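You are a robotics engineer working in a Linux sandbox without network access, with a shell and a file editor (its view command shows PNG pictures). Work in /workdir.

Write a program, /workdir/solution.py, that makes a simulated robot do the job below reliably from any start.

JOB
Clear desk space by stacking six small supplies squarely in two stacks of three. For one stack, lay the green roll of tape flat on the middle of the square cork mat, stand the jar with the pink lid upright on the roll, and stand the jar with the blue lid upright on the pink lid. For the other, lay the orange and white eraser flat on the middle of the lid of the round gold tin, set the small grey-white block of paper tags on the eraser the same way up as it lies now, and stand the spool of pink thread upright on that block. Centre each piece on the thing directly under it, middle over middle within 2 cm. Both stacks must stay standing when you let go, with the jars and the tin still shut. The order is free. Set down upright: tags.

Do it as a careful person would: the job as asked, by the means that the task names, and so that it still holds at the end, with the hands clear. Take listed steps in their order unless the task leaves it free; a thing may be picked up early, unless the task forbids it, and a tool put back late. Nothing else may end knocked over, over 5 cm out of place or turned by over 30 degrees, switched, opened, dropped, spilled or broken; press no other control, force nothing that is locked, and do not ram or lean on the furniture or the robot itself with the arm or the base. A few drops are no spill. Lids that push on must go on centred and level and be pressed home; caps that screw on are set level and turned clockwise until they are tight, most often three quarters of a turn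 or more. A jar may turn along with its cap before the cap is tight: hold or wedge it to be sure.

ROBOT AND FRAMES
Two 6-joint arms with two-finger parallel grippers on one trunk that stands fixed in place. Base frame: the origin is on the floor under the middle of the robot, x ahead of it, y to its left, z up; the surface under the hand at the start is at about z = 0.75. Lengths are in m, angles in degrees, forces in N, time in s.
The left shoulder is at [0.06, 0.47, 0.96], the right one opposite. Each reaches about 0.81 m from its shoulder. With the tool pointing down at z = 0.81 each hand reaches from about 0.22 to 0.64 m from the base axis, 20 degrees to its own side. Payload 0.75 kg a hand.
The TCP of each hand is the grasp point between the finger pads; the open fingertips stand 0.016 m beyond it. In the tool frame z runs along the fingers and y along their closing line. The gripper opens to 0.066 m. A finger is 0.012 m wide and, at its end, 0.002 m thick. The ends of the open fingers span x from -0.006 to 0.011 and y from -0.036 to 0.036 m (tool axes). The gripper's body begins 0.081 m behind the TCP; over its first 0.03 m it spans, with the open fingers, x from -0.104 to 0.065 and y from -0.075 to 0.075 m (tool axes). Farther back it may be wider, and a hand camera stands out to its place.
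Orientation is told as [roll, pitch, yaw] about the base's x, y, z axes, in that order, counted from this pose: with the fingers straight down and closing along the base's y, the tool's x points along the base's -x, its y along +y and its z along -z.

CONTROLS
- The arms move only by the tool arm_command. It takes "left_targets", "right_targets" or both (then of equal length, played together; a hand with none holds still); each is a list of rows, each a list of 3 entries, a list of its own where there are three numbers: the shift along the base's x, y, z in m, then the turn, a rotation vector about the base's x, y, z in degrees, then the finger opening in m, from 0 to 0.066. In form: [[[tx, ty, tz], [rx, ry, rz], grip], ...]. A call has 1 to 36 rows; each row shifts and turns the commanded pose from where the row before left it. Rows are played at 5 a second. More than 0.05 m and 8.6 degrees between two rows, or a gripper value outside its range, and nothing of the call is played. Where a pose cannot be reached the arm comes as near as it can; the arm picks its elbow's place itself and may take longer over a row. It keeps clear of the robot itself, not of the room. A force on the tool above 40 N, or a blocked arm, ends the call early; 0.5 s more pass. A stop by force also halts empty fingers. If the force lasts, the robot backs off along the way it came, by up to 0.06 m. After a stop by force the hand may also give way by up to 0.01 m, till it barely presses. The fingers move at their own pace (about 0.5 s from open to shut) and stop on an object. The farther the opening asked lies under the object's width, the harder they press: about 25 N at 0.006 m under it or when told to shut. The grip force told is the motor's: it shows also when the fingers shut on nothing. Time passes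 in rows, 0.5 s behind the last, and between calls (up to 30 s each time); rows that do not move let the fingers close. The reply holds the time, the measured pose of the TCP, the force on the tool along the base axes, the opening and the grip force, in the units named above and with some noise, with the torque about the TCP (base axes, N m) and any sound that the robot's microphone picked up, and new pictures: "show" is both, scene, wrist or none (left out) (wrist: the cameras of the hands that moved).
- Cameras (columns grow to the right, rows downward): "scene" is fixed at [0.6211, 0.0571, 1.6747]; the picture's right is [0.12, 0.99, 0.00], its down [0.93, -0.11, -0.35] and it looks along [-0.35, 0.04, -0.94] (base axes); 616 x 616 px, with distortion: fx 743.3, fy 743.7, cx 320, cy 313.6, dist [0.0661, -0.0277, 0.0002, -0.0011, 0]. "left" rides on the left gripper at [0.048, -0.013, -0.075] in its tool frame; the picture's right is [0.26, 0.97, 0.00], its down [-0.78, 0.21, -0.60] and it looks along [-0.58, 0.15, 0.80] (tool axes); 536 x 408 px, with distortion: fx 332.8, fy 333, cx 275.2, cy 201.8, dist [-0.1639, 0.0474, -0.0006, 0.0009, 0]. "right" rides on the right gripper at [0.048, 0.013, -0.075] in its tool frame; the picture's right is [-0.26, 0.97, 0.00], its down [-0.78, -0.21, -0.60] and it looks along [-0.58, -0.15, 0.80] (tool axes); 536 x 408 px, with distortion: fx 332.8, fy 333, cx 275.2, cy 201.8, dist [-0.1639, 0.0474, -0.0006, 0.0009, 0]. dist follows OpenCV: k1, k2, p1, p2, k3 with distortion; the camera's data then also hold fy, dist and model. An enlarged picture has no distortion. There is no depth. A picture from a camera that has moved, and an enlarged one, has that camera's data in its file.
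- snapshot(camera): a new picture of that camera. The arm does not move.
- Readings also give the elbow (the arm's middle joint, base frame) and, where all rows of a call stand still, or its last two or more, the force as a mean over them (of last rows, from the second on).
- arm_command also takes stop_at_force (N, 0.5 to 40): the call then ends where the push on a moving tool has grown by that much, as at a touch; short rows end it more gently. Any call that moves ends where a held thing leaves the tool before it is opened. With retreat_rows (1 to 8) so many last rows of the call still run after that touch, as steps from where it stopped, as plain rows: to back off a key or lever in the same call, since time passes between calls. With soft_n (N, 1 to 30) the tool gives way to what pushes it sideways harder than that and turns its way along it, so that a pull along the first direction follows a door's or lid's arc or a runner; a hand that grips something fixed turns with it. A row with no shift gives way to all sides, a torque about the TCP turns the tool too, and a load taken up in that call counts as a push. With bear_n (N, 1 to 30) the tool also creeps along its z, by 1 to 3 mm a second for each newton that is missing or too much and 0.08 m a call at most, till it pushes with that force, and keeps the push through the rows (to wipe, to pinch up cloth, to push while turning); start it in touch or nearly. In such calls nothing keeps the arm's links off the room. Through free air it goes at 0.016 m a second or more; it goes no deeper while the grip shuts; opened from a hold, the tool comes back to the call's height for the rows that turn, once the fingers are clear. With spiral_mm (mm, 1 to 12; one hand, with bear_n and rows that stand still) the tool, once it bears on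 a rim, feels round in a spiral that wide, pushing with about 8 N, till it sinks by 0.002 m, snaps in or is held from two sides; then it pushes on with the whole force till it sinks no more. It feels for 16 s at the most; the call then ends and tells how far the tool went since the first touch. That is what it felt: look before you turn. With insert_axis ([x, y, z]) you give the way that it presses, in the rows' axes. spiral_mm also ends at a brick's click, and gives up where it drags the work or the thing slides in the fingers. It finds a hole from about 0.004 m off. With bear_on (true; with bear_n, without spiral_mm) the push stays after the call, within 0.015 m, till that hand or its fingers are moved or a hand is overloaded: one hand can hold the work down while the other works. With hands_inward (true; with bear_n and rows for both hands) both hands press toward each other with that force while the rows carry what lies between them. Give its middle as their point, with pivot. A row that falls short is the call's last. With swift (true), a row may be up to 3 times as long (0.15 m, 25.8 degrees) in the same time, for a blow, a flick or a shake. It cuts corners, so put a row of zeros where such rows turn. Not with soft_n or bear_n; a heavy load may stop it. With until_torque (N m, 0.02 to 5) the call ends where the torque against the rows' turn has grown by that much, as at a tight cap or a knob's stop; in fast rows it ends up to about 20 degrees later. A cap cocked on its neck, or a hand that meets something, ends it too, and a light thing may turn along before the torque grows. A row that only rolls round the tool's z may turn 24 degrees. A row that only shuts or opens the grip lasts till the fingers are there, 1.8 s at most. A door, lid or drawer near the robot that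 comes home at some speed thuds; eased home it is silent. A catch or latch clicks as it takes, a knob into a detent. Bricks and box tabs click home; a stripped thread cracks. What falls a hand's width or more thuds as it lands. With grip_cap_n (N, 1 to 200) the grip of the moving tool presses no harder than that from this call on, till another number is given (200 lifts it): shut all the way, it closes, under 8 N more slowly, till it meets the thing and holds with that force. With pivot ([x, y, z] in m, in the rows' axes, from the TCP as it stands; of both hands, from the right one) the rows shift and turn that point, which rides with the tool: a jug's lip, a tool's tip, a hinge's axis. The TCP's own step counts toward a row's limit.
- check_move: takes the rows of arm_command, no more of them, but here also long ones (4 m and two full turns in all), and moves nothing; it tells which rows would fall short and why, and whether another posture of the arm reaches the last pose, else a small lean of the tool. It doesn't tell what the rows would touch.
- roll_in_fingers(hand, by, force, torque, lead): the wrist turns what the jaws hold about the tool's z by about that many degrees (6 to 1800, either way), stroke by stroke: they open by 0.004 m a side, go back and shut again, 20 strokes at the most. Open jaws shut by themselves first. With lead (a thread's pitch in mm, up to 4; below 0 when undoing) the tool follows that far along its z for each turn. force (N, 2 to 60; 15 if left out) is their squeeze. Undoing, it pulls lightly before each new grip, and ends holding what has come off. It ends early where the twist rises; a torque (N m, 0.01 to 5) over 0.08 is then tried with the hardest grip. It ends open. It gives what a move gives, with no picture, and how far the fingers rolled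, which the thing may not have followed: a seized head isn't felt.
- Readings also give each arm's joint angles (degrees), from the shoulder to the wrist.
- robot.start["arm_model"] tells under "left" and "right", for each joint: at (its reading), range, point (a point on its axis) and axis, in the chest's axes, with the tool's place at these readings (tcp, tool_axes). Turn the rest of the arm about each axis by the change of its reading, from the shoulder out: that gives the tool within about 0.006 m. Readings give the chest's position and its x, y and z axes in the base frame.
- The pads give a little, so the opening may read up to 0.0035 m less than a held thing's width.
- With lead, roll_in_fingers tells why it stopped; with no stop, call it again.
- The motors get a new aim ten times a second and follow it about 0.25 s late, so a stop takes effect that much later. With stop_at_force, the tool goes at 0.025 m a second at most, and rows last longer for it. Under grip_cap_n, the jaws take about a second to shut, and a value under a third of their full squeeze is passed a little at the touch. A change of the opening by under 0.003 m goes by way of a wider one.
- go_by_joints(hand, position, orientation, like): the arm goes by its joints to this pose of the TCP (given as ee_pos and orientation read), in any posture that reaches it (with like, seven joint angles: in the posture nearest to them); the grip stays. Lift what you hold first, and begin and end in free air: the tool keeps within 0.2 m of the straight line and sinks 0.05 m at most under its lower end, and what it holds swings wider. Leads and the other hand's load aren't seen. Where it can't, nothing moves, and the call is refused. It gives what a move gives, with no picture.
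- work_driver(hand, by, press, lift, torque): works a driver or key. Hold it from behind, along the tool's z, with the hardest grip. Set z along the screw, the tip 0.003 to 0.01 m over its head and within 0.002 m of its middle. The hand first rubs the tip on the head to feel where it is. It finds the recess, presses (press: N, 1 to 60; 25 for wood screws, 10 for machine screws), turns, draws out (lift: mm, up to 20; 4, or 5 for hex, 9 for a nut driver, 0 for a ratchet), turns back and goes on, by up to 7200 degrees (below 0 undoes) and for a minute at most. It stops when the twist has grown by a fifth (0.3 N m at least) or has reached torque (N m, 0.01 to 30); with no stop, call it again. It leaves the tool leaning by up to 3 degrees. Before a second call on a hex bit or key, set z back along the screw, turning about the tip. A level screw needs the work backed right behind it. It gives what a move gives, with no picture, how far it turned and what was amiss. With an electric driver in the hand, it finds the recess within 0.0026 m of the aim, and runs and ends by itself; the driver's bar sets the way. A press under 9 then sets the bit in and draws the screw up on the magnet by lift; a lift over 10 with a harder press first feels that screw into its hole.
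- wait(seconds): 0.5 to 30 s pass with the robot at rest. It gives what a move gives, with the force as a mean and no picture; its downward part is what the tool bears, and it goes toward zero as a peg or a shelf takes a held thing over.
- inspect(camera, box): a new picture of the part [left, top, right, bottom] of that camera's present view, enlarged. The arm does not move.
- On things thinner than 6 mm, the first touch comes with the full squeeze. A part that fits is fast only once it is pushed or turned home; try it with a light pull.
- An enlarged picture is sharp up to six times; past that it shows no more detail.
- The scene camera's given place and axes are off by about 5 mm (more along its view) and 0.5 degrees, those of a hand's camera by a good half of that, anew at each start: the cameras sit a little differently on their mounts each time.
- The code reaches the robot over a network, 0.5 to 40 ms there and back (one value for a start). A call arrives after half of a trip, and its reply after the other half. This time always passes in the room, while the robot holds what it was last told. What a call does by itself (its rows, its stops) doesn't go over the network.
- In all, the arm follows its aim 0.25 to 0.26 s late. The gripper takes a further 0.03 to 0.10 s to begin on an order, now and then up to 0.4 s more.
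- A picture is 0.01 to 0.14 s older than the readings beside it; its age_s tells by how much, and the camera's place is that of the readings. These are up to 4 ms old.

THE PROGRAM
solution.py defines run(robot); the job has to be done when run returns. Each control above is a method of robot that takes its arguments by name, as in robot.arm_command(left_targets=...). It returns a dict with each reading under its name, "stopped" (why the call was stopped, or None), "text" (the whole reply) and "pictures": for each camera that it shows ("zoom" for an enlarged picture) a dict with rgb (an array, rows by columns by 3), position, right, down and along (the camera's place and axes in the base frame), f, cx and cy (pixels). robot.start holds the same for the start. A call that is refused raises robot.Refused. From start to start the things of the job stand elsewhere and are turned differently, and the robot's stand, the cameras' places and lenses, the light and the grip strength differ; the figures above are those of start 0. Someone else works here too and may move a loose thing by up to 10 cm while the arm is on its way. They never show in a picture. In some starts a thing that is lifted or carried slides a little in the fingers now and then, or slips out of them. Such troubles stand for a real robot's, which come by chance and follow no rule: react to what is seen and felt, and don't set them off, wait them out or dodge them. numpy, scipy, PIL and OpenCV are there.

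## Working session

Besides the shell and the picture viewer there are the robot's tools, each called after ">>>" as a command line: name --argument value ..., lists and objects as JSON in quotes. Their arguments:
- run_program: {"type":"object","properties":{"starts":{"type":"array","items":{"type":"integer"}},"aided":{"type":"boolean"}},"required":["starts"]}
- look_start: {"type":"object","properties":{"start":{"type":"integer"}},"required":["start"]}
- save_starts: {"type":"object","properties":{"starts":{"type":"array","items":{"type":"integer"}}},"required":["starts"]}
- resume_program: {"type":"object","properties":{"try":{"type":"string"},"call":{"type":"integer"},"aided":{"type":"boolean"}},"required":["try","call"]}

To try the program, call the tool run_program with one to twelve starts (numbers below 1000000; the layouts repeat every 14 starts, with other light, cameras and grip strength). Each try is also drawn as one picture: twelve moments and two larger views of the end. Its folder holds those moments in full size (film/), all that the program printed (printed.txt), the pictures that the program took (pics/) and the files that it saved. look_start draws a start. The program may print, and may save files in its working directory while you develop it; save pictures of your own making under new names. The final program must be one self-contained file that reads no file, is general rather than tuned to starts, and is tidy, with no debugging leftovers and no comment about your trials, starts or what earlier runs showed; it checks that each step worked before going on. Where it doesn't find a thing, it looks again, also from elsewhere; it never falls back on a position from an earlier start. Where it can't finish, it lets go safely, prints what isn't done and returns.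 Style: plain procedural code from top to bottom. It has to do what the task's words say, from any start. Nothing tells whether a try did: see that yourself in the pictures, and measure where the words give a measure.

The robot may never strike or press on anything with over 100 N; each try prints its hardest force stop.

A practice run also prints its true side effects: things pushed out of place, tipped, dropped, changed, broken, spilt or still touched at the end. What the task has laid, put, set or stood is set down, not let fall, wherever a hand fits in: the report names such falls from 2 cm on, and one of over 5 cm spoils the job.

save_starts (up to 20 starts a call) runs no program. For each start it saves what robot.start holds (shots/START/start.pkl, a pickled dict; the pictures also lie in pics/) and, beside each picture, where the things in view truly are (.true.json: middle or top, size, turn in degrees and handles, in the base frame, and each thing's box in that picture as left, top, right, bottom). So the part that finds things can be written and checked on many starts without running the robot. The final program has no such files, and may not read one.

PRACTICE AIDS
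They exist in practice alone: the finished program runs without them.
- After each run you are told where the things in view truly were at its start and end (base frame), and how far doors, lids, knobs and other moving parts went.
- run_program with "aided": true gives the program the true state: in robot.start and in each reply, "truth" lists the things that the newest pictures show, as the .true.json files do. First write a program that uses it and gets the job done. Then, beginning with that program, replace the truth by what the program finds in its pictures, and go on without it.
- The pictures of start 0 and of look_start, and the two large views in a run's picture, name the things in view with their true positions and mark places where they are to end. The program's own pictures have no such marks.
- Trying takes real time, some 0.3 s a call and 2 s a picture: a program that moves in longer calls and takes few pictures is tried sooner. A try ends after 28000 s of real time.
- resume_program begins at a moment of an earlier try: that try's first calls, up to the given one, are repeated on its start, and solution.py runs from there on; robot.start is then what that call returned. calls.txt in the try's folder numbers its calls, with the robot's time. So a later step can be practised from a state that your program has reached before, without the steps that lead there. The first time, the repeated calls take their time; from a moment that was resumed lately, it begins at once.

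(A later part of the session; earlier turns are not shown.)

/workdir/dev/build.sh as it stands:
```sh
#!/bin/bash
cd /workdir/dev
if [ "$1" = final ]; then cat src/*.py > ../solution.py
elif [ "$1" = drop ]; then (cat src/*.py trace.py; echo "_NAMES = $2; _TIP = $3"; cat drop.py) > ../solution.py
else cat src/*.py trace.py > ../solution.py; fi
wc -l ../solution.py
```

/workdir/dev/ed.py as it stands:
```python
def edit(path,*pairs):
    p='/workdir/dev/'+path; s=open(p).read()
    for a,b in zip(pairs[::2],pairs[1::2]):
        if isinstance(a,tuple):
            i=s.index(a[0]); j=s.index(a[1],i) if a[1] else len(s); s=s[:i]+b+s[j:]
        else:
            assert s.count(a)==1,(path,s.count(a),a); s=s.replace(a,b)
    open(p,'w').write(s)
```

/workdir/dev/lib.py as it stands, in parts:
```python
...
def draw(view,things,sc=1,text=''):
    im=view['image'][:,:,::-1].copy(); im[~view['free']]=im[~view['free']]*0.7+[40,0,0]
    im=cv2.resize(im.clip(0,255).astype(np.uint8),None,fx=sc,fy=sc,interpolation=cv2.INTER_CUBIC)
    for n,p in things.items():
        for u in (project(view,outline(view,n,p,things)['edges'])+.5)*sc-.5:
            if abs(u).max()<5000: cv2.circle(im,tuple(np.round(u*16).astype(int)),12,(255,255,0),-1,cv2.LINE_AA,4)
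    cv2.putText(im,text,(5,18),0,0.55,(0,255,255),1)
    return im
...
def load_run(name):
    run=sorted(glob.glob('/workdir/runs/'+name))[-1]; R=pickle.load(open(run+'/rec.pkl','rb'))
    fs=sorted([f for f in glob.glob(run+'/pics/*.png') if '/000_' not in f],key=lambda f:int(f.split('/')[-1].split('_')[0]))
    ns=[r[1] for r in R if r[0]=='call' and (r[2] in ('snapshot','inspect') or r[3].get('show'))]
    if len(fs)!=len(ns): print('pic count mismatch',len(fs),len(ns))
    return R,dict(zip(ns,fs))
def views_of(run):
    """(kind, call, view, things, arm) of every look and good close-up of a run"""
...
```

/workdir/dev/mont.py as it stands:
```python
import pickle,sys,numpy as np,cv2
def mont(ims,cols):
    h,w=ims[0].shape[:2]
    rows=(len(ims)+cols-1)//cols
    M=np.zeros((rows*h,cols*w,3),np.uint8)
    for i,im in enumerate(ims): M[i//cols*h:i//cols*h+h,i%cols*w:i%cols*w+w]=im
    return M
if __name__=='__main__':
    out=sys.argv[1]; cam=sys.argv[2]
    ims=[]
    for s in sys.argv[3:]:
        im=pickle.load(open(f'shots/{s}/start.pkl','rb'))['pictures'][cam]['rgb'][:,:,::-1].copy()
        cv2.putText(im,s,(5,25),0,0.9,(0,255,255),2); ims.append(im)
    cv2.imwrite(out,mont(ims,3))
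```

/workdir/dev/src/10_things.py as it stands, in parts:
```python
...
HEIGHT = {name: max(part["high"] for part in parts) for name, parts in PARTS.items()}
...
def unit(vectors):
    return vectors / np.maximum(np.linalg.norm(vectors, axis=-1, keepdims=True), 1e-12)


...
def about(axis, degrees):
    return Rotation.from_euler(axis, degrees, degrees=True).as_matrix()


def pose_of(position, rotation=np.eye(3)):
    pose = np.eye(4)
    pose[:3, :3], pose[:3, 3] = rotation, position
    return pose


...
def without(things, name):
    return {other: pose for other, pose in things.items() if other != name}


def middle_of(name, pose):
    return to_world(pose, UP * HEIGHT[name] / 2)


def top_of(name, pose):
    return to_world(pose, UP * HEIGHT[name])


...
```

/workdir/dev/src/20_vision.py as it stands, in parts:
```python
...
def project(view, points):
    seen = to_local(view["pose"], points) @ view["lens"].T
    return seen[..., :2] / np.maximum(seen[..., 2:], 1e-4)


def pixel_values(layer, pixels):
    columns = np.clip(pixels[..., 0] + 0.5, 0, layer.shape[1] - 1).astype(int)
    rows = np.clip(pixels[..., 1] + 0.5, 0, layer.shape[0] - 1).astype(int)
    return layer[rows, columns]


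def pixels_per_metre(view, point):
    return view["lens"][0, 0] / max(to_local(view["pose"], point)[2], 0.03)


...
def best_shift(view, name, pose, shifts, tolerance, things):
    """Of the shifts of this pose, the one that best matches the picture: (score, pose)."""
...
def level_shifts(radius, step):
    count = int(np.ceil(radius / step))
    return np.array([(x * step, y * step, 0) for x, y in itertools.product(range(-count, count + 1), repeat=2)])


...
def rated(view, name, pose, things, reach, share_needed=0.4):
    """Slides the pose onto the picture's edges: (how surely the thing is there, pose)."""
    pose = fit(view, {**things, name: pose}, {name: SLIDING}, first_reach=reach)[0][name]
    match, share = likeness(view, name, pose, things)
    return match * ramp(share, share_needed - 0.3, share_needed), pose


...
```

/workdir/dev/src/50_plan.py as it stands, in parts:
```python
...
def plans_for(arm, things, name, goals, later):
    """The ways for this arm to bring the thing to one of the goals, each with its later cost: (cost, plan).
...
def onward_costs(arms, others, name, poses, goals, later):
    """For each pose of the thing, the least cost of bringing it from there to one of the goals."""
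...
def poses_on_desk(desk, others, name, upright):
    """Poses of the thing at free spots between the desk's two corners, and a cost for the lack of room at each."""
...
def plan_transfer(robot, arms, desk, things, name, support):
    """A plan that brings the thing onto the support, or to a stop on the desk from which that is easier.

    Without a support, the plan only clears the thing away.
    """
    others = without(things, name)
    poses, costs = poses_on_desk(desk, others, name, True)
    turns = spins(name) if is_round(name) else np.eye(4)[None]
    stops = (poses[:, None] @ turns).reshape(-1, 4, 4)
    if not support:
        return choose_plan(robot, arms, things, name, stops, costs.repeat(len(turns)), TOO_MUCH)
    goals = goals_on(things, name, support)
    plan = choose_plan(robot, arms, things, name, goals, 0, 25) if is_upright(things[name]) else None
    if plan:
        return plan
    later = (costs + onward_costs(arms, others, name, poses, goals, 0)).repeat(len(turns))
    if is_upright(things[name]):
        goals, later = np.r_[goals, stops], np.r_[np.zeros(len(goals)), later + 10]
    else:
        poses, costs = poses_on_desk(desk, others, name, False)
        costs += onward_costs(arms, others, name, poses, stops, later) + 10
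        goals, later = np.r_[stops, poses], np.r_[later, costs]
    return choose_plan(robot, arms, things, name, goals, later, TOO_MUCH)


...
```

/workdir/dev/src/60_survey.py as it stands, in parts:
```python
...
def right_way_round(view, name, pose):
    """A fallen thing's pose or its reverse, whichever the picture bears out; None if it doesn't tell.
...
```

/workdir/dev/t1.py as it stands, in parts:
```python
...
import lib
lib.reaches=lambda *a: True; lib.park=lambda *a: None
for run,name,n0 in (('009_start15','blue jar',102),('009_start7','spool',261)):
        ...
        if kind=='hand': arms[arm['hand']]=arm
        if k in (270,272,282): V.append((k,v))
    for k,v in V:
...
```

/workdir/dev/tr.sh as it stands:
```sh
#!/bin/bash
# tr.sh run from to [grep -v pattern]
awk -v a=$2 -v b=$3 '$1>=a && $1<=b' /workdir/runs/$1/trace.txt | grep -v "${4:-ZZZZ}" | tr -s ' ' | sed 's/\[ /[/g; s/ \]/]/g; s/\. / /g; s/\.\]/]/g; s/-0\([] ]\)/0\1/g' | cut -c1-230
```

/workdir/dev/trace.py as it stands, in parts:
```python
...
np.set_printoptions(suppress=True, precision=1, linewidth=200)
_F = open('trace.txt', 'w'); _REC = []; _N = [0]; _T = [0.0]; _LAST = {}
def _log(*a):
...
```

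View /workdir/dev/a.png

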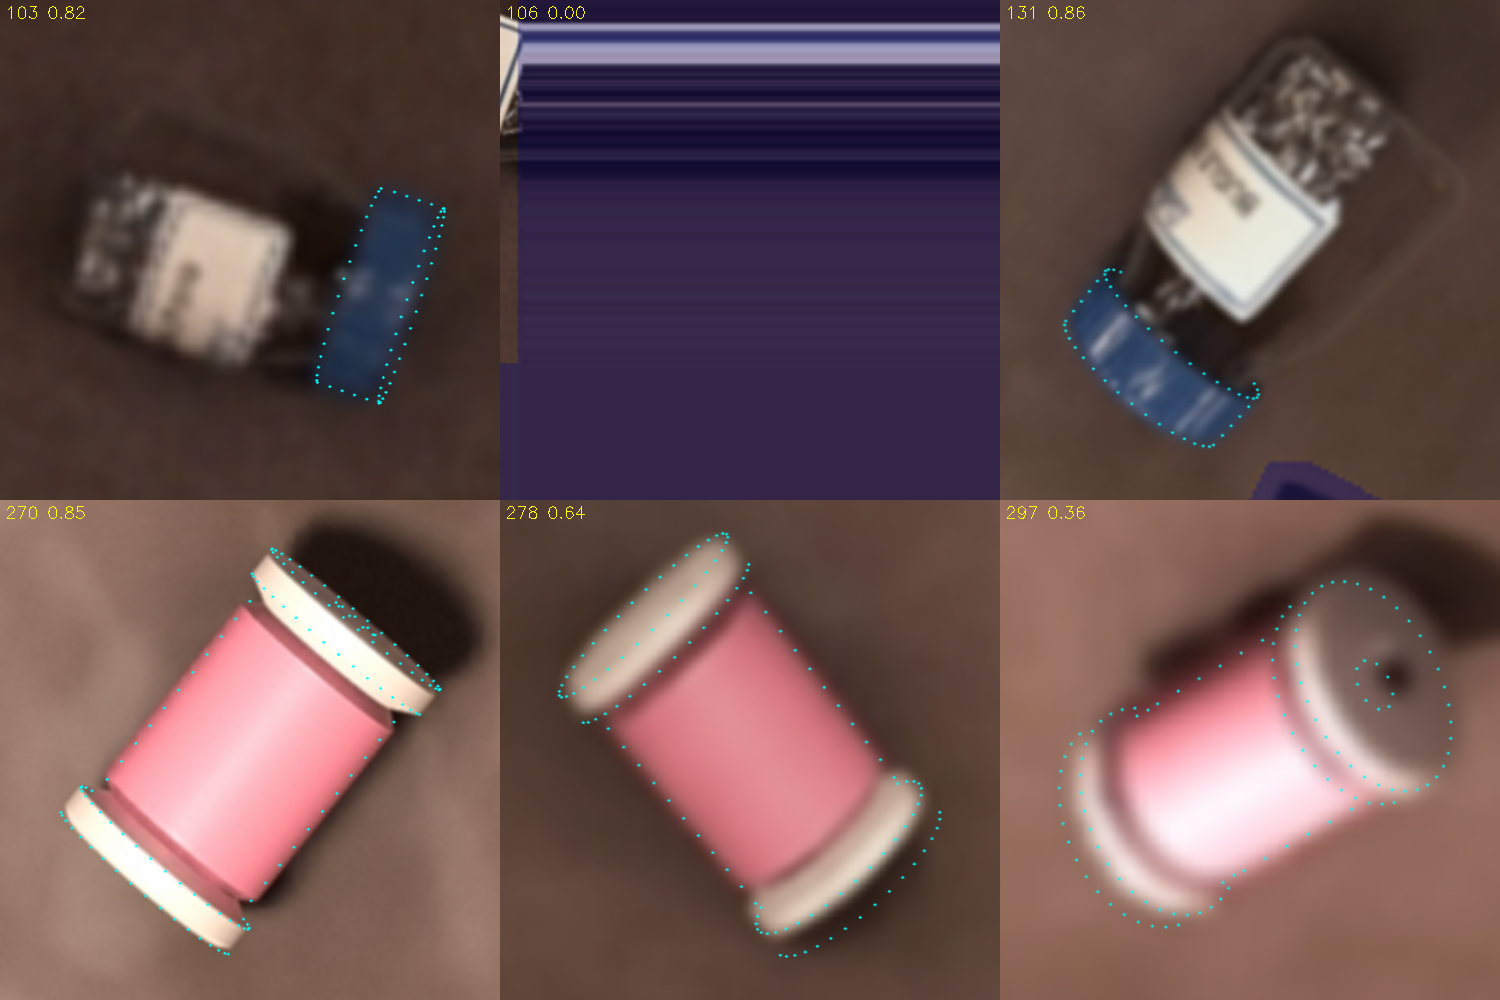

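```bash
cd /workdir/dev && python3 - <<'E'
from ed import edit
edit('src/50_plan.py','''        poses, costs = poses_on_desk(desk, others, name, False)
        costs += onward_costs(arms, others, name, poses, stops, later) + 10
        goals, later = np.r_[stops, poses], np.r_[later, costs]
''','''        goals, (poses, costs) = stops, poses_on_desk(desk, others, name, False)
        for _ in range(2):
            onward = costs + onward_costs(arms, others, name, poses, goals, later) + 5
            goals, later = np.r_[stops, poses], np.r_[later[:len(stops)], onward]
''')
s=open('t1.py').read()
s=s.replace("lib.reaches=lambda","""def cp(robot,arms,things,name,goals,later,limit):
    c,p=min((each for arm in arms for each in plans_for(arm, things, name, goals, later)), key=first); print('  cost %.0f later min %.0f'%(c,np.min(later)),end=' '); return p
lib.choose_plan=cp; lib.reaches=lambda""").replace('(270,272,282)','(282,)')
open('t1.py','w').write(s)
E
python3 t1.py
```

```text
103 0.85 (array([367.39,  84.6 , 774.  ]), array([-0.22, -0.97,  0.  ])) 5.5s
  cost 13 later min 2 [-0.22 -0.97  0.  ] ('left', '[365.  73. 781.][  -0.   35. -103.]', '[428.  37. 797.][ -0. -55.  15.]', array([0., 0., 1.])) 19.3s
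  cost 14 later min 2 [ 0.73 -0.68  0.  ] ('left', '[370.  82. 785.][  0.   0. -43.]', '[278. 397. 785.][  0.   0. -30.]', array([ 0.87, -0.5 ,  0.  ])) 20.1s
  cost 16 later min 2 [0.96 0.29 0.  ] ('left', '[379.  88. 781.][ 0. 35. 17.]', '[428.  37. 797.][ -0. -55.  15.]', array([0., 0., 1.])) 19.1s
  cost 26 later min 2 [0.22 0.97 0.  ] ('left', '[369.  93. 784.][   0.  -43. -103.]', '[284. 396. 793.][  0.  47. -15.]', array([0., 0., 1.])) 18.8s
  cost 109 later min 2 [-0.73  0.68  0.  ] ('left', '[364.  88. 785.][  0. -28. -43.]', '[286. 399. 789.][ 0. 62.  0.]', array([0., 0., 1.])) 18.8s
  cost 10 later min 2 [-0.96 -0.29  0.  ] ('left', '[359.  82. 784.][  0. -43.  17.]', '[284. 396. 793.][  0.  47. -15.]', array([0., 0., 1.])) 18.6s
263 0.34 (array([ 323.5 , -230.82,  771.5 ]), array([0., 0., 1.])) 10.5s
282 0.77 (array([ 323.3 , -229.38,  764.  ]), array([0.5 , 0.86, 0.  ])) 10.5s
  cost 14 later min 2 [0.5  0.86 0.  ] ('right', '[ 325. -226.  775.][ 0.  0. 60.]', '[ 257. -167.  775.][ 0.  0. 60.]', array([0.5 , 0.87, 0.  ])) 17.8s
  cost 11 later min 2 [-0.5   0.87  0.  ] ('right', '[ 317. -219.  771.][  0.  35. 120.]', '[260.  65. 784.][  0. -55. 135.]', array([0., 0., 1.])) 18.5s
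  cost 111 later min 2 [-1.  0.  0.] ('right', '[ 326. -229.  775.][ 0.  0. -0.]', '[ 305. -213.  768.][15. 90.  0.]', array([0., 0., 1.])) 17.9s
  cost 110 later min 2 [-0.5  -0.86  0.  ] ('right', '[ 325. -227.  775.][ 0.  0. 60.]', '[ 305. -213.  768.][15. 90.  0.]', array([0., 0., 1.])) 18.7s
  cost 12 later min 2 [ 0.5  -0.87  0.  ] ('right', '[ 329. -240.  771.][  0.  35. -60.]', '[260.  65. 784.][  0. -55. 135.]', array([0., 0., 1.])) 17.6s
  cost 12 later min 2 [ 1. -0.  0.] ('right', '[ 336. -229.  771.][ 0. 35. -0.]', '[260.  65. 784.][  0. -55. 135.]', array([0., 0., 1.])) 18.4s<sys>:0: UserWarning: Gimbal lock detected. Setting third angle to zero since it is not possible to uniquely determine all angles.
```

```bash
cd /workdir/dev && python3 - <<'E'
from ed import edit
edit('src/50_plan.py','''        goals, (poses, costs) = stops, poses_on_desk(desk, others, name, False)
        for _ in range(2):
            onward = costs + onward_costs(arms, others, name, poses, goals, later) + 5
            goals, later = np.r_[stops, poses], np.r_[later[:len(stops)], onward]
''','''        poses, costs = poses_on_desk(desk, others, name, False)
        costs += onward_costs(arms, others, name, poses, stops, later) + 10
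        goals, later = np.r_[stops, poses, poses @ pose_of(0, about("z", 180))], np.r_[later, costs, costs]
''')
edit('trace.py',"_F = open(","import warnings as _w; _w.filterwarnings('ignore', 'Gimbal')\n_F = open(")
E
python3 t1.py; ./build.sh drop '["blue jar","pink jar","spool"]' 45
```

```text
103 0.85 (array([367.39,  84.6 , 774.  ]), array([-0.22, -0.97,  0.  ])) 5.7s
  cost 13 later min 2 [-0.22 -0.97  0.  ] ('left', '[365.  73. 781.][  -0.   35. -103.]', '[428.  37. 797.][ -0. -55.  15.]', array([0., 0., 1.])) 14.6s
  cost 19 later min 2 [ 0.73 -0.68  0.  ] ('left', '[370.  82. 785.][  0.   0. -43.]', '[278. 397. 785.][  0.   0. -30.]', array([ 0.87, -0.5 ,  0.  ])) 14.5s
  cost 16 later min 2 [0.96 0.29 0.  ] ('left', '[379.  88. 781.][ 0. 35. 17.]', '[428.  37. 797.][ -0. -55.  15.]', array([0., 0., 1.])) 13.2s
  cost 22 later min 2 [0.22 0.97 0.  ] ('left', '[367.  81. 785.][   0.    0. -103.]', '[358.  39. 785.][ 0.  0. -0.]', array([-1.,  0.,  0.])) 13.4s
  cost 21 later min 2 [-0.73  0.68  0.  ] ('left', '[370.  82. 785.][  0.   0. -43.]', '[358.  39. 785.][ 0.  0. -0.]', array([-1.,  0.,  0.])) 14.7s
  cost 10 later min 2 [-0.96 -0.29  0.  ] ('left', '[359.  82. 784.][  0. -43.  17.]', '[284. 396. 793.][  0.  47. -15.]', array([0., 0., 1.])) 14.6s
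263 0.34 (array([ 323.5 , -230.82,  771.5 ]), array([0., 0., 1.])) 10.6s
282 0.77 (array([ 323.3 , -229.38,  764.  ]), array([0.5 , 0.86, 0.  ])) 11.4s
  cost 19 later min 2 [0.5  0.86 0.  ] ('right', '[ 325. -226.  775.][ 0.  0. 60.]', '[ 257. -167.  775.][ 0.  0. 60.]', array([0.5 , 0.87, 0.  ])) 14.1s
  cost 11 later min 2 [-0.5   0.87  0.  ] ('right', '[ 317. -219.  771.][  0.  35. 120.]', '[260.  65. 784.][  0. -55. 135.]', array([0., 0., 1.])) 13.5s
  cost 24 later min 2 [-1.  0.  0.] ('right', '[ 326. -229.  775.][ 0.  0. -0.]', '[298.  31. 775.][ 0.  0. 30.]', array([-0.87, -0.5 ,  0.  ])) 13.4s
  cost 23 later min 2 [-0.5  -0.86  0.  ] ('right', '[ 325. -227.  775.][ 0.  0. 60.]', '[298.  31. 775.][ 0.  0. 30.]', array([-0.87, -0.5 ,  0.  ])) 13.0s
  cost 12 later min 2 [ 0.5  -0.87  0.  ] ('right', '[ 329. -240.  771.][  0.  35. -60.]', '[260.  65. 784.][  0. -55. 135.]', array([0., 0., 1.])) 12.4s
  cost 12 later min 2 [ 1. -0.  0.] ('right', '[ 336. -229.  771.][ 0. 35. -0.]', '[260.  65. 784.][  0. -55. 135.]', array([0., 0., 1.])) 12.6s
1515 ../solution.py
```

>>> run_program --starts '[0,1,2,3]' --aided true

```text
start 0: the program ran to its end; ended at 375 s after 265 calls; force stops 0; side effects: pearl jar tipped; pearl jar was dropped, not set down; picture: runs/011_start0/film.png
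truly, at the start (base frame, m): insulating tape middle [0.409, 0.301, 0.759], turned 84.0 degrees; cork drying mat top [0.47, 0.174, 0.755], turned 3.0 degrees; pearl bead jar middle [0.508, 0.025, 0.788], turned -90.0 degrees; bugle bead jar middle [0.408, 0.025, 0.783], turned -90.0 degrees; pearl bead jar lid middle [0.508, 0.025, 0.823], turned -90.0 degrees; eraser middle [0.287, -0.004, 0.756], turned -90.0 degrees; candle tin lid middle [0.477, -0.125, 0.774], turned -90.0 degrees; price tag pad middle [0.382, -0.091, 0.762], turned -90.0 degrees; thread spool middle [0.358, 0.172, 0.771], turned 178.0 degrees; bugle bead jar lid middle [0.408, 0.025, 0.813], turned -90.0 degrees; gold candle tin middle [0.477, -0.125, 0.765], turned -90.0 degrees; ring light middle [0.641, 0.164, 0.955], turned -90.0 degrees; wide glue brush middle [0.615, -0.018, 0.756], turned -86.0 degrees; cork drying mat middle [0.47, 0.174, 0.753], turned 3.0 degrees; ring light key middle [0.617, 0.17, 0.772], slid to -0.0 (shut 0.0, open 0.002)
truly, at the end (base frame, m): insulating tape middle [0.471, 0.173, 0.765], turned 79.0 degrees; cork drying mat top [0.47, 0.174, 0.755], turned 3.0 degrees; pearl bead jar middle [0.484, 0.033, 0.778], turned -147.0 degrees; bugle bead jar middle [0.408, 0.025, 0.783], turned -90.0 degrees; pearl bead jar lid middle [0.502, 0.004, 0.778], turned -147.0 degrees; eraser middle [0.478, -0.124, 0.79], turned -120.0 degrees; candle tin lid middle [0.478, -0.125, 0.774], turned -90.0 degrees; price tag pad middle [0.48, -0.123, 0.808], turned -120.0 degrees; thread spool middle [0.479, -0.122, 0.841], turned 121.0 degrees
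truly, parts that move: ring light key slides from 0 (shut) to 2 (open) mm: -0 at the start, -0 to -0 on the way, -0 at the end
DROPPED pink jar at call 80
failed pink jar at call 80
failed pink jar at call 92
failed pink jar at call 111
failed pink jar at call 120
failed pink jar at call 129
failed pink jar at call 138
failed pink jar at call 147
failed pink jar at call 156
Not done: the pink jar is not on the tape, the blue jar is not on the pink jar.
The stack on the tin stands.
calls 265 cpu 144

start 1: the program ran to its end; ended at 912 s after 323 calls; force stops 0; side effects: thread spool tipped; picture: runs/011_start1/film.png
truly, at the start (base frame, m): insulating tape middle [0.287, 0.394, 0.759], turned -140.0 degrees; cork drying mat top [0.438, 0.225, 0.755], turned -90.0 degrees; pearl bead jar middle [0.457, 0.075, 0.788], turned -90.0 degrees; bugle bead jar middle [0.357, 0.075, 0.783], turned -90.0 degrees; pearl bead jar lid middle [0.457, 0.075, 0.823], turned -90.0 degrees; eraser middle [0.251, -0.08, 0.756], turned -90.0 degrees; candle tin lid middle [0.428, -0.075, 0.774], turned -90.0 degrees; price tag pad middle [0.322, -0.107, 0.762], turned -90.0 degrees; thread spool middle [0.29, 0.226, 0.771], turned 124.0 degrees; bugle bead jar lid middle [0.357, 0.075, 0.813], turned -90.0 degrees; gold candle tin middle [0.428, -0.075, 0.765], turned -90.0 degrees; ring light middle [0.591, 0.214, 0.955], turned -90.0 degrees; cork drying mat middle [0.438, 0.225, 0.753], turned -90.0 degrees; wide glue brush middle [0.565, 0.032, 0.756], turned -86.0 degrees; ring light key middle [0.567, 0.22, 0.772], slid to -0.0 (shut 0.0, open 0.002); long dinner candle middle [0.576, -0.345, 0.761], turned -180.0 degrees
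truly, at the end (base frame, m): insulating tape middle [0.443, 0.222, 0.765], turned -175.0 degrees; cork drying mat top [0.438, 0.225, 0.755], turned -90.0 degrees; pearl bead jar middle [0.442, 0.219, 0.813], turned -51.0 degrees; bugle bead jar middle [0.443, 0.215, 0.888], turned -104.0 degrees; pearl bead jar lid middle [0.442, 0.219, 0.848], turned -51.0 degrees; eraser middle [0.429, -0.074, 0.79], turned -121.0 degrees; candle tin lid middle [0.427, -0.075, 0.774], turned -91.0 degrees; price tag pad middle [0.428, -0.074, 0.808], turned -122.0 degrees; thread spool middle [0.331, 0.245, 0.764], turned 109.0 degrees; bugle bead jar lid middle [0.443, 0.215, 0.918], turned -104.0 degrees
truly, parts that move: ring light key slides from 0 (shut) to 2 (open) mm: -0 at the start, -0 to -0 on the way, -0 at the end
DROPPED spool at call 215
failed spool at call 215
The stack on the mat stands.
Not done: the spool is not on the tags.
calls 323 cpu 467

start 2: the program ran to its end; ended at 500 s after 356 calls; force stops 0; side effects: none; picture: runs/011_start2/film.png
truly, at the start (base frame, m): insulating tape middle [0.316, 0.166, 0.759], turned 178.0 degrees; cork drying mat top [0.438, 0.175, 0.755], turned -90.0 degrees; pearl bead jar middle [0.457, 0.025, 0.788], turned -90.0 degrees; bugle bead jar middle [0.357, 0.025, 0.783], turned -90.0 degrees; pearl bead jar lid middle [0.457, 0.025, 0.823], turned -90.0 degrees; eraser middle [0.236, 0.005, 0.756], turned -90.0 degrees; candle tin lid middle [0.428, -0.125, 0.774], turned -90.0 degrees; price tag pad middle [0.306, -0.238, 0.762], turned -90.0 degrees; thread spool middle [0.301, 0.018, 0.771], turned -35.0 degrees; ring light middle [0.591, 0.164, 0.955], turned -90.0 degrees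; bugle bead jar lid middle [0.357, 0.025, 0.813], turned -90.0 degrees; gold candle tin middle [0.428, -0.125, 0.765], turned -90.0 degrees; cork drying mat middle [0.438, 0.175, 0.753], turned -90.0 degrees; ring light key middle [0.567, 0.17, 0.772], slid to -0.0 (shut 0.0, open 0.002); wide glue brush middle [0.565, -0.018, 0.756], turned -86.0 degrees; brush water cup middle [0.705, 0.162, 0.793], turned -90.0 degrees
truly, at the end (base frame, m): insulating tape middle [0.436, 0.176, 0.765], turned -179.0 degrees; cork drying mat top [0.437, 0.175, 0.755], turned -90.0 degrees; pearl bead jar middle [0.439, 0.176, 0.813], turned -42.0 degrees; bugle bead jar middle [0.44, 0.174, 0.888], turned -155.0 degrees; pearl bead jar lid middle [0.439, 0.176, 0.848], turned -42.0 degrees; eraser middle [0.428, -0.124, 0.79], turned -136.0 degrees; candle tin lid middle [0.428, -0.125, 0.774], turned -90.0 degrees; price tag pad middle [0.429, -0.124, 0.808], turned -136.0 degrees; thread spool middle [0.429, -0.124, 0.841], turned -40.0 degrees; bugle bead jar lid middle [0.44, 0.174, 0.918], turned -155.0 degrees; long dinner candle middle [0.576, -0.395, 0.761], turned -180.0 degrees
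truly, parts that move: ring light key slides from 0 (shut) to 2 (open) mm: -0 at the start, -0 to -0 on the way, -0 at the end
failed tape at call 32
DROPPED blue jar at call 131
failed blue jar at call 131
The stack on the mat stands.
The stack on the tin stands.
calls 356 cpu 127

start 3: the program ran to its end; ended at 505 s after 296 calls; force stops 0; side effects: thread spool tipped; picture: runs/011_start3/film.png
truly, at the start (base frame, m): insulating tape middle [0.346, 0.395, 0.759], turned -50.0 degrees; cork drying mat top [0.438, 0.225, 0.755], turned -90.0 degrees; pearl bead jar middle [0.458, 0.075, 0.788], turned -90.0 degrees; bugle bead jar middle [0.358, 0.075, 0.783], turned -90.0 degrees; pearl bead jar lid middle [0.458, 0.075, 0.823], turned -90.0 degrees; eraser middle [0.362, -0.073, 0.756], turned -90.0 degrees; candle tin lid middle [0.427, -0.075, 0.774], turned -90.0 degrees; price tag pad middle [0.287, 0.019, 0.762], turned -90.0 degrees; thread spool middle [0.27, 0.08, 0.771], turned 81.0 degrees; bugle bead jar lid middle [0.358, 0.075, 0.813], turned -90.0 degrees; ring light middle [0.591, 0.214, 0.955], turned -90.0 degrees; gold candle tin middle [0.427, -0.075, 0.765], turned -90.0 degrees; cork drying mat middle [0.438, 0.225, 0.753], turned -90.0 degrees; ring light key middle [0.567, 0.22, 0.772], slid to -0.0 (shut 0.0, open 0.002); wide glue brush middle [0.565, 0.032, 0.756], turned -86.0 degrees; brush water cup middle [0.705, 0.212, 0.793], turned -90.0 degrees
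truly, at the end (base frame, m): insulating tape middle [0.44, 0.223, 0.765], turned -98.0 degrees; pearl bead jar middle [0.443, 0.221, 0.813], turned -46.0 degrees; bugle bead jar middle [0.442, 0.222, 0.888], turned -106.0 degrees; pearl bead jar lid middle [0.443, 0.221, 0.848], turned -46.0 degrees; eraser middle [0.429, -0.077, 0.79], turned -60.0 degrees; candle tin lid middle [0.428, -0.075, 0.774], turned -90.0 degrees; price tag pad middle [0.428, -0.077, 0.808], turned -59.0 degrees; thread spool middle [0.427, -0.077, 0.841], turned -168.0 degrees; bugle bead jar lid middle [0.442, 0.222, 0.918], turned -106.0 degrees
truly, parts that move: ring light key slides from 0 (shut) to 2 (open) mm: -0 at the start, -0 to -0 on the way, -0 at the end
DROPPED spool at call 203
failed spool at call 203
The stack on the mat stands.
The stack on the tin stands.
calls 296 cpu 154
```

```bash
cd /workdir/dev && ./tr.sh 011_start3 203 290 ' mv \|fingers\|LOOK' | cut -c1-200; python3 - <<'E'
from lib import *
R,PF=load_run('011_start3')
last=None
for r in R:
    if r[0]=='call' and r[1]>190 and 'truth' in r[4]:
        tr=r[4]['truth']; tr=tr if isinstance(tr,list) else sum([v if isinstance(v,list) else v['things'] for v in tr.values()],[])
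        for t in tr:
            if 'spool' in t['name']:
                d={k:v for k,v in t.items() if k not in('box','boxes','name','size')}
                if d!=last and r[1] in (194,205,206,207,208,209,210,211,212,290,291,292,293,294): print(r[1],d); last=d
E
```

```text
203 301.0 DROPPED spool
203 301.0 TRANSFER spool FAILED 
203 301.0 SURVEY
207 308.5 close_up blue jar 0.82 [456.7 219.4 854][0 0 -16.8]
208 308.5 close_up mat 0.95 [453.4 221.6 750][0 0 -0.1]
209 308.5 close_up tags 0.97 [443.1 -84.5 795.5][0 0 120.2]
210 308.5 close_up tin 0.76 [442.6 -82 750][0 0 0.3]
211 308.5 close_up spool 0.71 [393 85.3 764][151.6 90 0]
220 386.7 SURVEY missing []
220 386.7 TRANSFER spool
222 386.7 plan spool left [386.6 81.8 770.7][0 35 29] [336 -62 784][0 -55 0] 0.044
225 405.7 spot spool True 0.81 1.00 [-0.1 0 0][0 0 -0.1]
227 409.5 spot spool True 0.58 1.00 [0 0 0][0 0 0]
232 414.5 spot spool True 0.61 1.00 [0 0 0][0 0 -0.2]
234 417.1 spot spool True 0.62 0.68 [-0.1 1 0][0 0 -0.2]
234 417.1 pick ok
246 434.0 lower_to_touch ok
252 440.6 spot spool True 0.70 0.62 [0.4 0 0][0 0 -1.4]
252 440.6 place ok
252 440.6 TRANSFER spool ok [-100 21.7 -45.5]
252 440.6 TRANSFER spool
256 451.3 plan spool right [343.8 -61 788.6][0 -10 58.5] [443.1 -82.6 858.1][0 -10 90] 0.044
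258 458.2 spot spool True 0.74 1.00 [0 0 0][0 0 0]
260 462.2 spot spool True 0.77 1.00 [0 -0.1 0][0 0 0]
263 466.0 spot spool True 0.77 1.00 [-0.1 -0.1 0][0 0 -0.1]
265 468.8 spot spool True 0.76 0.68 [0 0.1 0][0 0 0]
265 468.8 pick ok
270 476.7 spot tags True 0.98 0.81 [0 -0.1 0][0 0 0]
283 490.3 lower_to_touch ok
289 496.4 spot spool True 0.72 1.00 [-0.1 -0.2 0][0 0 0]
289 496.4 place ok
289 496.4 TRANSFER spool ok [-1.1 0 24]
289 496.4 SURVEY
194 {'centre': [0.27, 0.08, 0.771], 'yaw': 81.0, 'tilt': 0, 'foot_top_z': [0.75, 0.793]}
205 {'centre': [0.36, 0.08, 0.764], 'yaw': 118.0, 'tilt': 90, 'foot_top_z': [0.747, 0.782]}
290 {'centre': [0.427, -0.077, 0.841], 'yaw': -168.0, 'tilt': 180, 'foot_top_z': [0.82, 0.863]}
```

```bash
cd /workdir/dev && ./tr.sh 011_start0 80 112 ' mv \|fingers' | cut -c1-200; echo; ./tr.sh 011_start1 215 256 ' mv \|fingers' | cut -c1-200; echo;  ./tr.sh 011_start2 20 34 | cut -c1-200; grep -a "plan\|TRANSFER" ../runs/011_start2/trace.txt | sed -n 8,24p
```

```text
 80 122.3 DROPPED pink jar
 80 122.3 TRANSFER pink jar FAILED 
 80 122.3 SURVEY
 84 129.2 close_up blue jar 0.89 [413.8 19.1 750][0 0 0]
 85 129.2 close_up tape 0.98 [478.7 166.8 755.5][0 0 0.3]
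 86 129.2 close_up mat 0.94 [477.5 167.1 750][0 0 2.5]
 87 129.2 close_up spool 0.90 [365.6 166 750][0 0 0]
 88 129.2 close_up tags 1.00 [387.7 -97.9 750][0 0 89.7]
 89 129.2 close_up eraser 0.98 [293.4 -10 750][0 0 -90.5]
 90 129.2 close_up tin 0.88 [483.5 -132.6 750][0 0 0]
 91 129.2 close_up pink jar 0.75 [547.4 -66.1 778][-122.1 90 0]
 92 129.2 close_up pink jar 0.46 [694.3 10.4 778][177.5 90 0]
 92 129.2 SURVEY missing []
 92 129.2 TRANSFER pink jar
 92 129.2 plan pink jar NONE
 92 129.2 TRANSFER pink jar FAILED [-8.8 -109.7 22.5]
 92 129.2 SURVEY
 94 129.2 close_up blue jar 0.92 [413.8 19.1 750][0 0 0]
 95 129.2 close_up pink jar 0.74 [469.6 56.9 778][122.6 -90 0]
 96 129.2 close_up tape 0.98 [478.7 166.8 755.5][0 0 0.3]
 97 129.2 close_up mat 0.95 [477.5 167.1 750][0 0 2.5]
 98 129.2 close_up spool 0.92 [365.6 166 750][0 0 0]
 99 129.2 close_up tags 0.99 [387.7 -97.9 750][0 0 89.7]
100 129.2 close_up eraser 0.99 [293.4 -10 750][0 0 -90.6]
101 129.2 close_up tin 0.91 [483.5 -132.5 750][0 0 0]
101 129.2 SURVEY missing []
103 158.3 LOOK l corr [2.5 -7.8 1.4][-2.8 2.5 -0.6] blue:1.00[0.1 -1] pink:0.97[0.7 1.4] tape:0.97[0.3 -0.2] mat:0.83[0 0.1] spoo:0.90[-0.7 0] tin:0.63[-0.1 0] 0.6s
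105 162.6 LOOK l corr [0.9 0.1 -0.2][-0.1 -0.1 0] blue:0.97[0 -0.1] pink:0.92[0.5 0.5] tape:0.95[-0.6 -0.2] mat:0.99[-0.3 -0.1] spoo:0.87[-0.1 -0.5] tags:0.90[0.3 0.4] eras:0.62[0.1 0.5] tin:0.67[0.1 
108 172.5 LOOK r corr [-0.4 8.6 2.7][3.6 -1.8 -3.5] pink:0.51[-1.9 -1.6] tags:0.94[0.1 0] eras:0.79[0.5 0.6] tin:0.63[0.2 0.3] 0.6s
110 176.9 LOOK r corr [1 -5 -4.1][0.5 0.1 0.5] blue:0.94[0.1 0.1] pink:0.76[-0.5 -0.1] tape:0.94[0.5 0.4] mat:0.86[0.2 -0.2] spoo:0.68[0.1 0.4] tags:0.99[-0.2 -0.3] tin:0.75[-0.2 0.5] 0.7s
111 182.3 TRANSFER pink jar
111 182.3 plan pink jar NONE
111 182.3 TRANSFER pink jar FAILED [-10.4 -109.8 22.5]
111 182.3 SURVEY

215 306.4 DROPPED spool
215 306.4 TRANSFER spool FAILED 
215 306.4 SURVEY
219 311.7 close_up blue jar 0.83 [458.5 211.3 854][0 0 -17.3]
220 311.7 close_up mat 1.00 [453.2 220.8 750][0 0 0.7]
221 311.7 close_up tags 0.98 [446 -81.5 795.5][0 0 59.1]
222 311.7 close_up tin 0.81 [445.8 -81.9 750][0 0 -0.1]
223 311.7 close_up spool 0.65 [364.6 247.1 764][161 90 0]
225 329.0 LOOK r corr [1.5 -1.4 0.6][-0.4 -0.1 -0.3] tags:0.80[0.4 0.4] eras:0.53[-0.7 -0.8] tin:0.62[0.1 0.4] 0.6s
227 344.0 LOOK r corr [-0.8 0.6 -0.5][0 0.2 -0.1] pink:0.75[-0.5 -0.3] tape:0.82[0.3 0.6] tags:0.90[0 -0.2] eras:0.73[0.6 -0.2] tin:0.78[0 0] 0.6s
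229 359.2 LOOK r corr [0.6 0.6 0.5][0.1 0 0] tags:0.91[-0.1 0.1] eras:0.65[-0.3 -0.8] tin:0.52[0.1 0.4] 0.5s
231 373.9 LOOK r corr [0 -4.4 0.3][0.2 0.1 0.2] pink:0.87[0.2 0.7] tape:0.76[0 1.1] mat:0.60[0.4 0.3] tags:0.89[-0.5 -1.3] eras:0.75[0.5 1.1] tin:0.70[-0.5 -1.3] 0.8s
233 390.6 LOOK r corr [0 0 0][0 0 0] 0.2s
235 405.1 LOOK r corr [-0.5 2.2 -0.8][-0.1 -0.1 -0.1] tags:0.81[-0.3 -1.2] eras:0.53[0.7 1.4] tin:0.70[-0.4 -0.9] 0.5s
238 425.2 LOOK l corr [3.5 -0.8 0][-0.5 -0.2 -0.1] blue:0.77[1.9 -1.3] pink:0.68[-0.7 1.9] tape:0.80[-0.9 1.2] mat:0.75[-0.5 -1.9] 0.7s
240 439.7 LOOK l corr [-0.2 -2.2 -0.4][0.1 0.1 0.3] blue:0.84[-0.6 -0.7] pink:0.70[-0.1 -0.4] mat:0.96[0.7 -0.4] tags:0.80[0.4 2.1] eras:0.55[-0.6 -1.3] tin:0.65[0.2 1] 0.8s
242 455.8 LOOK l corr [0.2 1.1 -0.1][-0.1 0.1 0.1] blue:0.96[0.9 -0.4] pink:0.78[-0.3 0.3] tape:0.81[0.2 -0.3] mat:0.69[-0.6 0.1] 0.5s
244 470.3 LOOK l corr [0.5 -1.7 0.9][0.1 0.3 0] mat:0.96[0.1 -0.5] tags:0.87[-0.5 0.3] eras:0.68[0.2 0.3] tin:0.69[-0.1 0.4] 0.6s
246 486.9 LOOK l corr [-2.7 0.7 4][0.3 -0.6 0] mat:0.91[0.5 -0.3] 0.4s
248 503.1 LOOK l corr [2.1 0.5 -2.7][-0.2 0.2 0.1] blue:0.82[-0.6 -1.3] pink:0.75[0.6 -0.1] tape:0.77[-0.1 0.2] mat:0.75[-0.4 1.1] tags:0.75[0.5 0.3] eras:0.49[-0.2 -0.1] 0.8s
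249 519.4 SURVEY missing ['spool']
249 519.4 SURVEY
251 519.4 close_up blue jar 0.85 [458.4 211.1 854][0 0 -17.3]
252 519.4 close_up mat 0.99 [453.2 220.9 750][0 0 0.7]
253 519.4 close_up tags 0.96 [446 -81.5 795.5][0 0 59.1]
254 519.4 close_up tin 0.85 [445.8 -81.9 750][0 0 -0.1]
255 519.4 close_up spool 0.65 [364.6 247.2 764][160.9 90 0]

 20 52.4 mv l [280 530 1050][0 0 0] miss [-0.5 -2.4 0.3][-0.1 -0.3 -0.3] F [2.4, -0.6, -8.8] 
 21 56.1 mv r [300 -240 980][0 0 35] miss [0.1 -0.3 0.4][0.1 -0.4 -0.2] F [-8.4, -9.8, -2.9] 
 22 56.8 LOOK r corr [10.4 9.8 0.5][0.1 -0.4 1] pink:1.00[0 -0.6] tin:0.75[0.1 1.1] eras:0.84[0.3 -0.5] tags:1.00[-0.5 -0.1] 0.4s
 23 60.2 mv r [380 -170 980][0 0 85] miss [0.3 -0.7 -1.5][-0.1 0.1 0.1] F [-12.6, -11.1, -5.0] 
 24 60.9 LOOK r corr [0.2 -2.7 0.1][0.8 -0.1 0.2] mat:0.55[0.2 2.1] tape:0.96[0.5 0.2] pink:0.83[0.1 0] blue:0.95[0.1 -0.1] tin:0.80[-0.6 -0.7] spoo:0.72[-0.1 -1.2] 0.8s
 25 66.4 mv r [280 -530 1050][0 0 0] miss [-1.4 1.3 0.6][-0.1 -0.1 0.3] F [1.6, 1.6, -7.5] 
 25 66.4 TRANSFER tape
 27 66.4 plan tape left [312.2 151.7 771.7][0 0 -45] [429.1 167.8 777.2][0 0 -60] 0.034
 28 71.9 mv l [312.2 151.7 880][0 0 -45] miss [0.4 0.2 -0.2][-0.1 0.2 -0.2] F [-8.4, 11.1, 1.8] 
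 29 72.8 mv l [312.2 151.7 856.7][0 0 -45] miss [-1.3 -0.1 1.2][0 0 -0.4] F [2.2, -0.4, 6.1] 
 30 73.5 LOOK l corr [0.3 0.5 -0.5][0 0.4 0.1] mat:0.75[0.3 -2.2] tape:0.98[-0.3 -0.1] pink:0.77[0.1 0.8] blue:0.97[0.1 0.3] tin:0.63[0 0.7] eras:0.79[-0.1 0.3] 0.6s
 30 73.5 spot tape True 0.98 1.00 [0.1 0 0][0 0 0]
 31 76.5 mv l [312 151.6 796.7][0 0 -45] miss [-0.4 0.2 -0.7][0.1 0 0.2] F [0.2, -0.4, 6.7] 
 32 77.3 LOOK l corr [0.2 -0.1 0.1][0 0 0] mat:0.80[-0.4 0.1] tape:0.00[0 0] 0.5s
 32 77.3 spot tape False 0.00 0.79 [0 0 0][0 0 0]
 32 77.3 pick FAILED
 32 77.3 TRANSFER tape FAILED [-121.5 -9.6 0]
 32 77.3 SURVEY
 33 80.1 mv l [311.8 151.9 950][0 0.2 -44.8] miss [0.2 0.8 -2.9][0.5 0.1 0] F [0.6, -0.3, -8.6] 
 34 84.9 mv l [280 530 1050][0 0 0] miss [-0.4 -1.1 0.1][0.1 -0.2 -0.1] F [-8.6, -3.4, -8.1] 
 79 127.5  plan pink jar left [465.8  32.8 809.9][ -0. -30. -45.] [443.5 181.5 834.4][  0. -30.   0.] 0.066
112 172.4 TRANSFER pink jar ok [ 0.8  0.  19. ]
112 172.4 TRANSFER blue jar
114 172.4  plan blue jar left [367.3  30.8 802. ][  0. -20. -30.] [446.9 182.1 906. ][  0. -20. -60.] 0.066
131 197.4 TRANSFER blue jar FAILED 
142 204.2 TRANSFER blue jar
144 204.2  plan blue jar left [416.5  18.9 784.7][ -0.    0.  -11.6] [270.1 145.4 784.7][  0.   0. -30.] 0.066
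175 261.1 TRANSFER blue jar ok [-214.6  -19.6   -0.5]
175 261.1 TRANSFER blue jar
177 261.1  plan blue jar left [277.9 139.9 780.7][ -0.3  35.  -28.2] [350.1 -46.9 797. ][   0.  -55. -120.] 0.066
209 316.6 TRANSFER blue jar ok [-103.2 -230.6  -24.5]
209 316.6 TRANSFER blue jar
211 316.6  plan blue jar left [346.2 -46.3 801.9][  0.  -30.  -59.9] [447.9 182.3 905.9][ -0. -30. -15.] 0.066
247 364.4 TRANSFER blue jar ok [ 0.5 -0.3 79.5]
247 364.4 TRANSFER eraser
251 370.4  plan eraser right [260.7  -0.1 771.5][ -0.  -20.   90.2] [ 430.6 -127.8  805. ][ -0. -20.  45.] 0.066
285 414.7 TRANSFER eraser ok [-0.4 -0.2 33.5]
```

```bash
cd /workdir/dev && cat > t4.py <<'E'
from lib import *
ims=[]
for run,name,a,b in (('011_start3','spool',211,221),('011_start1','spool',223,249),('011_start0','pink jar',91,96)):
    P=None
    for kind,k,v,TT,arm in views_of(run):
        if not a<=k<=b: continue
        if k==a: P=TT[name]
        if kind=='zoom' and k!=a and arm!=name: continue
        T=without(TT,name)
        if not pixel_values(v['free'],project(v,middle_of(name,P))): continue
        p=best_shift(v,name,P,level_shifts(0.012,0.001),0.001,T)[1]; s,p=rated(v,name,p,T,0.003); q=right_way_round(v,name,p)
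        print(run,k,'%.2f'%s,middle_of(name,p)*1000,None if q is None else q[:3,2],'facing %.2f'%(p[:3, 2] @ unit(v["pose"][:3, 3] - middle_of(name, p))))
        c=project(v,middle_of(name,p)); r=HEIGHT[name]*(0.75 if name=='spool' else 1.3)*pixels_per_metre(v,middle_of(name,p)); sc=150/r
        im=draw(v,{name:p},sc); im=cv2.getRectSubPix(im,(300,300),tuple(map(float,c*sc))); cv2.putText(im,'%d %.2f'%(k,s),(5,18),0,0.55,(0,255,255),1); ims.append(im)
while len(ims)%5: ims.append(ims[0]*0)
cv2.imwrite('a.png',np.vstack([np.hstack(ims[i:i+5]) for i in range(0,len(ims),5)]))
E
python3 t4.py
```

```text
011_start3 211 0.72 [374.19  74.91 764.  ] None facing 0.11
011_start3 215 0.61 [375.16  73.73 764.  ] None facing 0.35
011_start3 217 0.57 [376.17  73.39 764.  ] [ 0.89  0.46 -0.  ] facing 0.58
011_start3 219 0.46 [377.65  76.87 764.  ] [ 0.87  0.49 -0.  ] facing 0.55
011_start1 223 0.63 [344.31 240.18 764.  ] None facing 0.06
011_start1 227 0.48 [347.01 237.95 764.  ] None facing 0.22
011_start1 229 0.48 [348.09 240.89 764.  ] None facing 0.42
011_start1 231 0.59 [347.17 240.04 764.  ] None facing 0.44
011_start1 235 0.40 [347.71 238.42 764.  ] None facing 0.30
011_start1 238 0.71 [345.98 239.6  764.  ] None facing 0.26
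011_start1 242 0.80 [345.59 238.17 764.  ] None facing 0.09
011_start1 246 0.59 [344.92 236.99 764.  ] None facing 0.25
011_start0 91 0.78 [526.36 -32.37 778.  ] [ 0.54 -0.84 -0.  ] facing 0.03
011_start0 92 0.76 [526.46 -32.23 778.  ] [ 0.54 -0.84 -0.  ] facing 0.03
011_start0 95 0.71 [526.57 -32.17 778.  ] [ 0.54 -0.84 -0.  ] facing 0.03
```

View /workdir/dev/a.png

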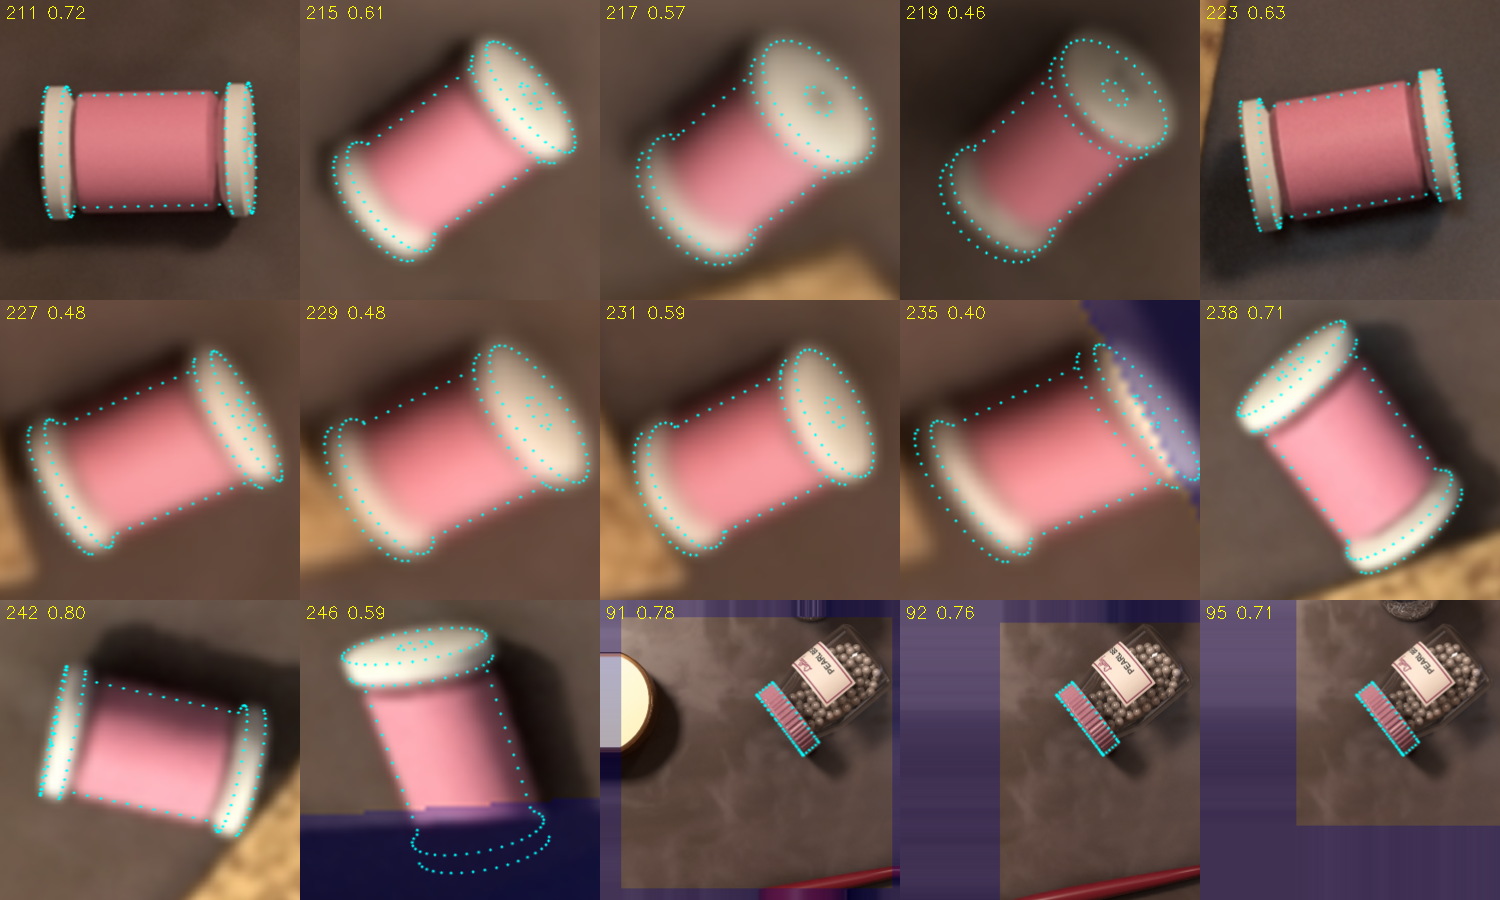

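```bash
cd /workdir/dev && cat > t5.py <<'E'
from lib import *
ims=[]
for run,name,ks in (('011_start3','spool',(217,219,225,227,252,258,260,289,292,293,294,186,188,189,190)),):
    P=None; V=list(views_of(run)); P0=[x[3][name] for x in V if x[1]==211][0]
    for kind,k,v,TT,arm in V:
        if k not in ks or kind=='zoom' and arm!=name: continue
        P=TT.get(name,P0); T=without(TT,name)
        p=best_shift(v,name,P,level_shifts(0.012,0.001),0.001,T)[1]; s,p=rated(v,name,p,T,0.003)
        c=project(v,top_of(name,p)); r=0.022*pixels_per_metre(v,top_of(name,p)); sc=150/r
        im=draw(v,{},sc); im=cv2.getRectSubPix(im,(300,300),tuple(map(float,c*sc))); cv2.putText(im,'%d %.2f'%(k,s),(5,18),0,0.55,(0,255,255),1); ims.append(im)
while len(ims)%5: ims.append(ims[0]*0)
cv2.imwrite('a.png',np.vstack([np.hstack(ims[i:i+5]) for i in range(0,len(ims),5)]))
E
python3 t5.py
```

```text
(no output)
```

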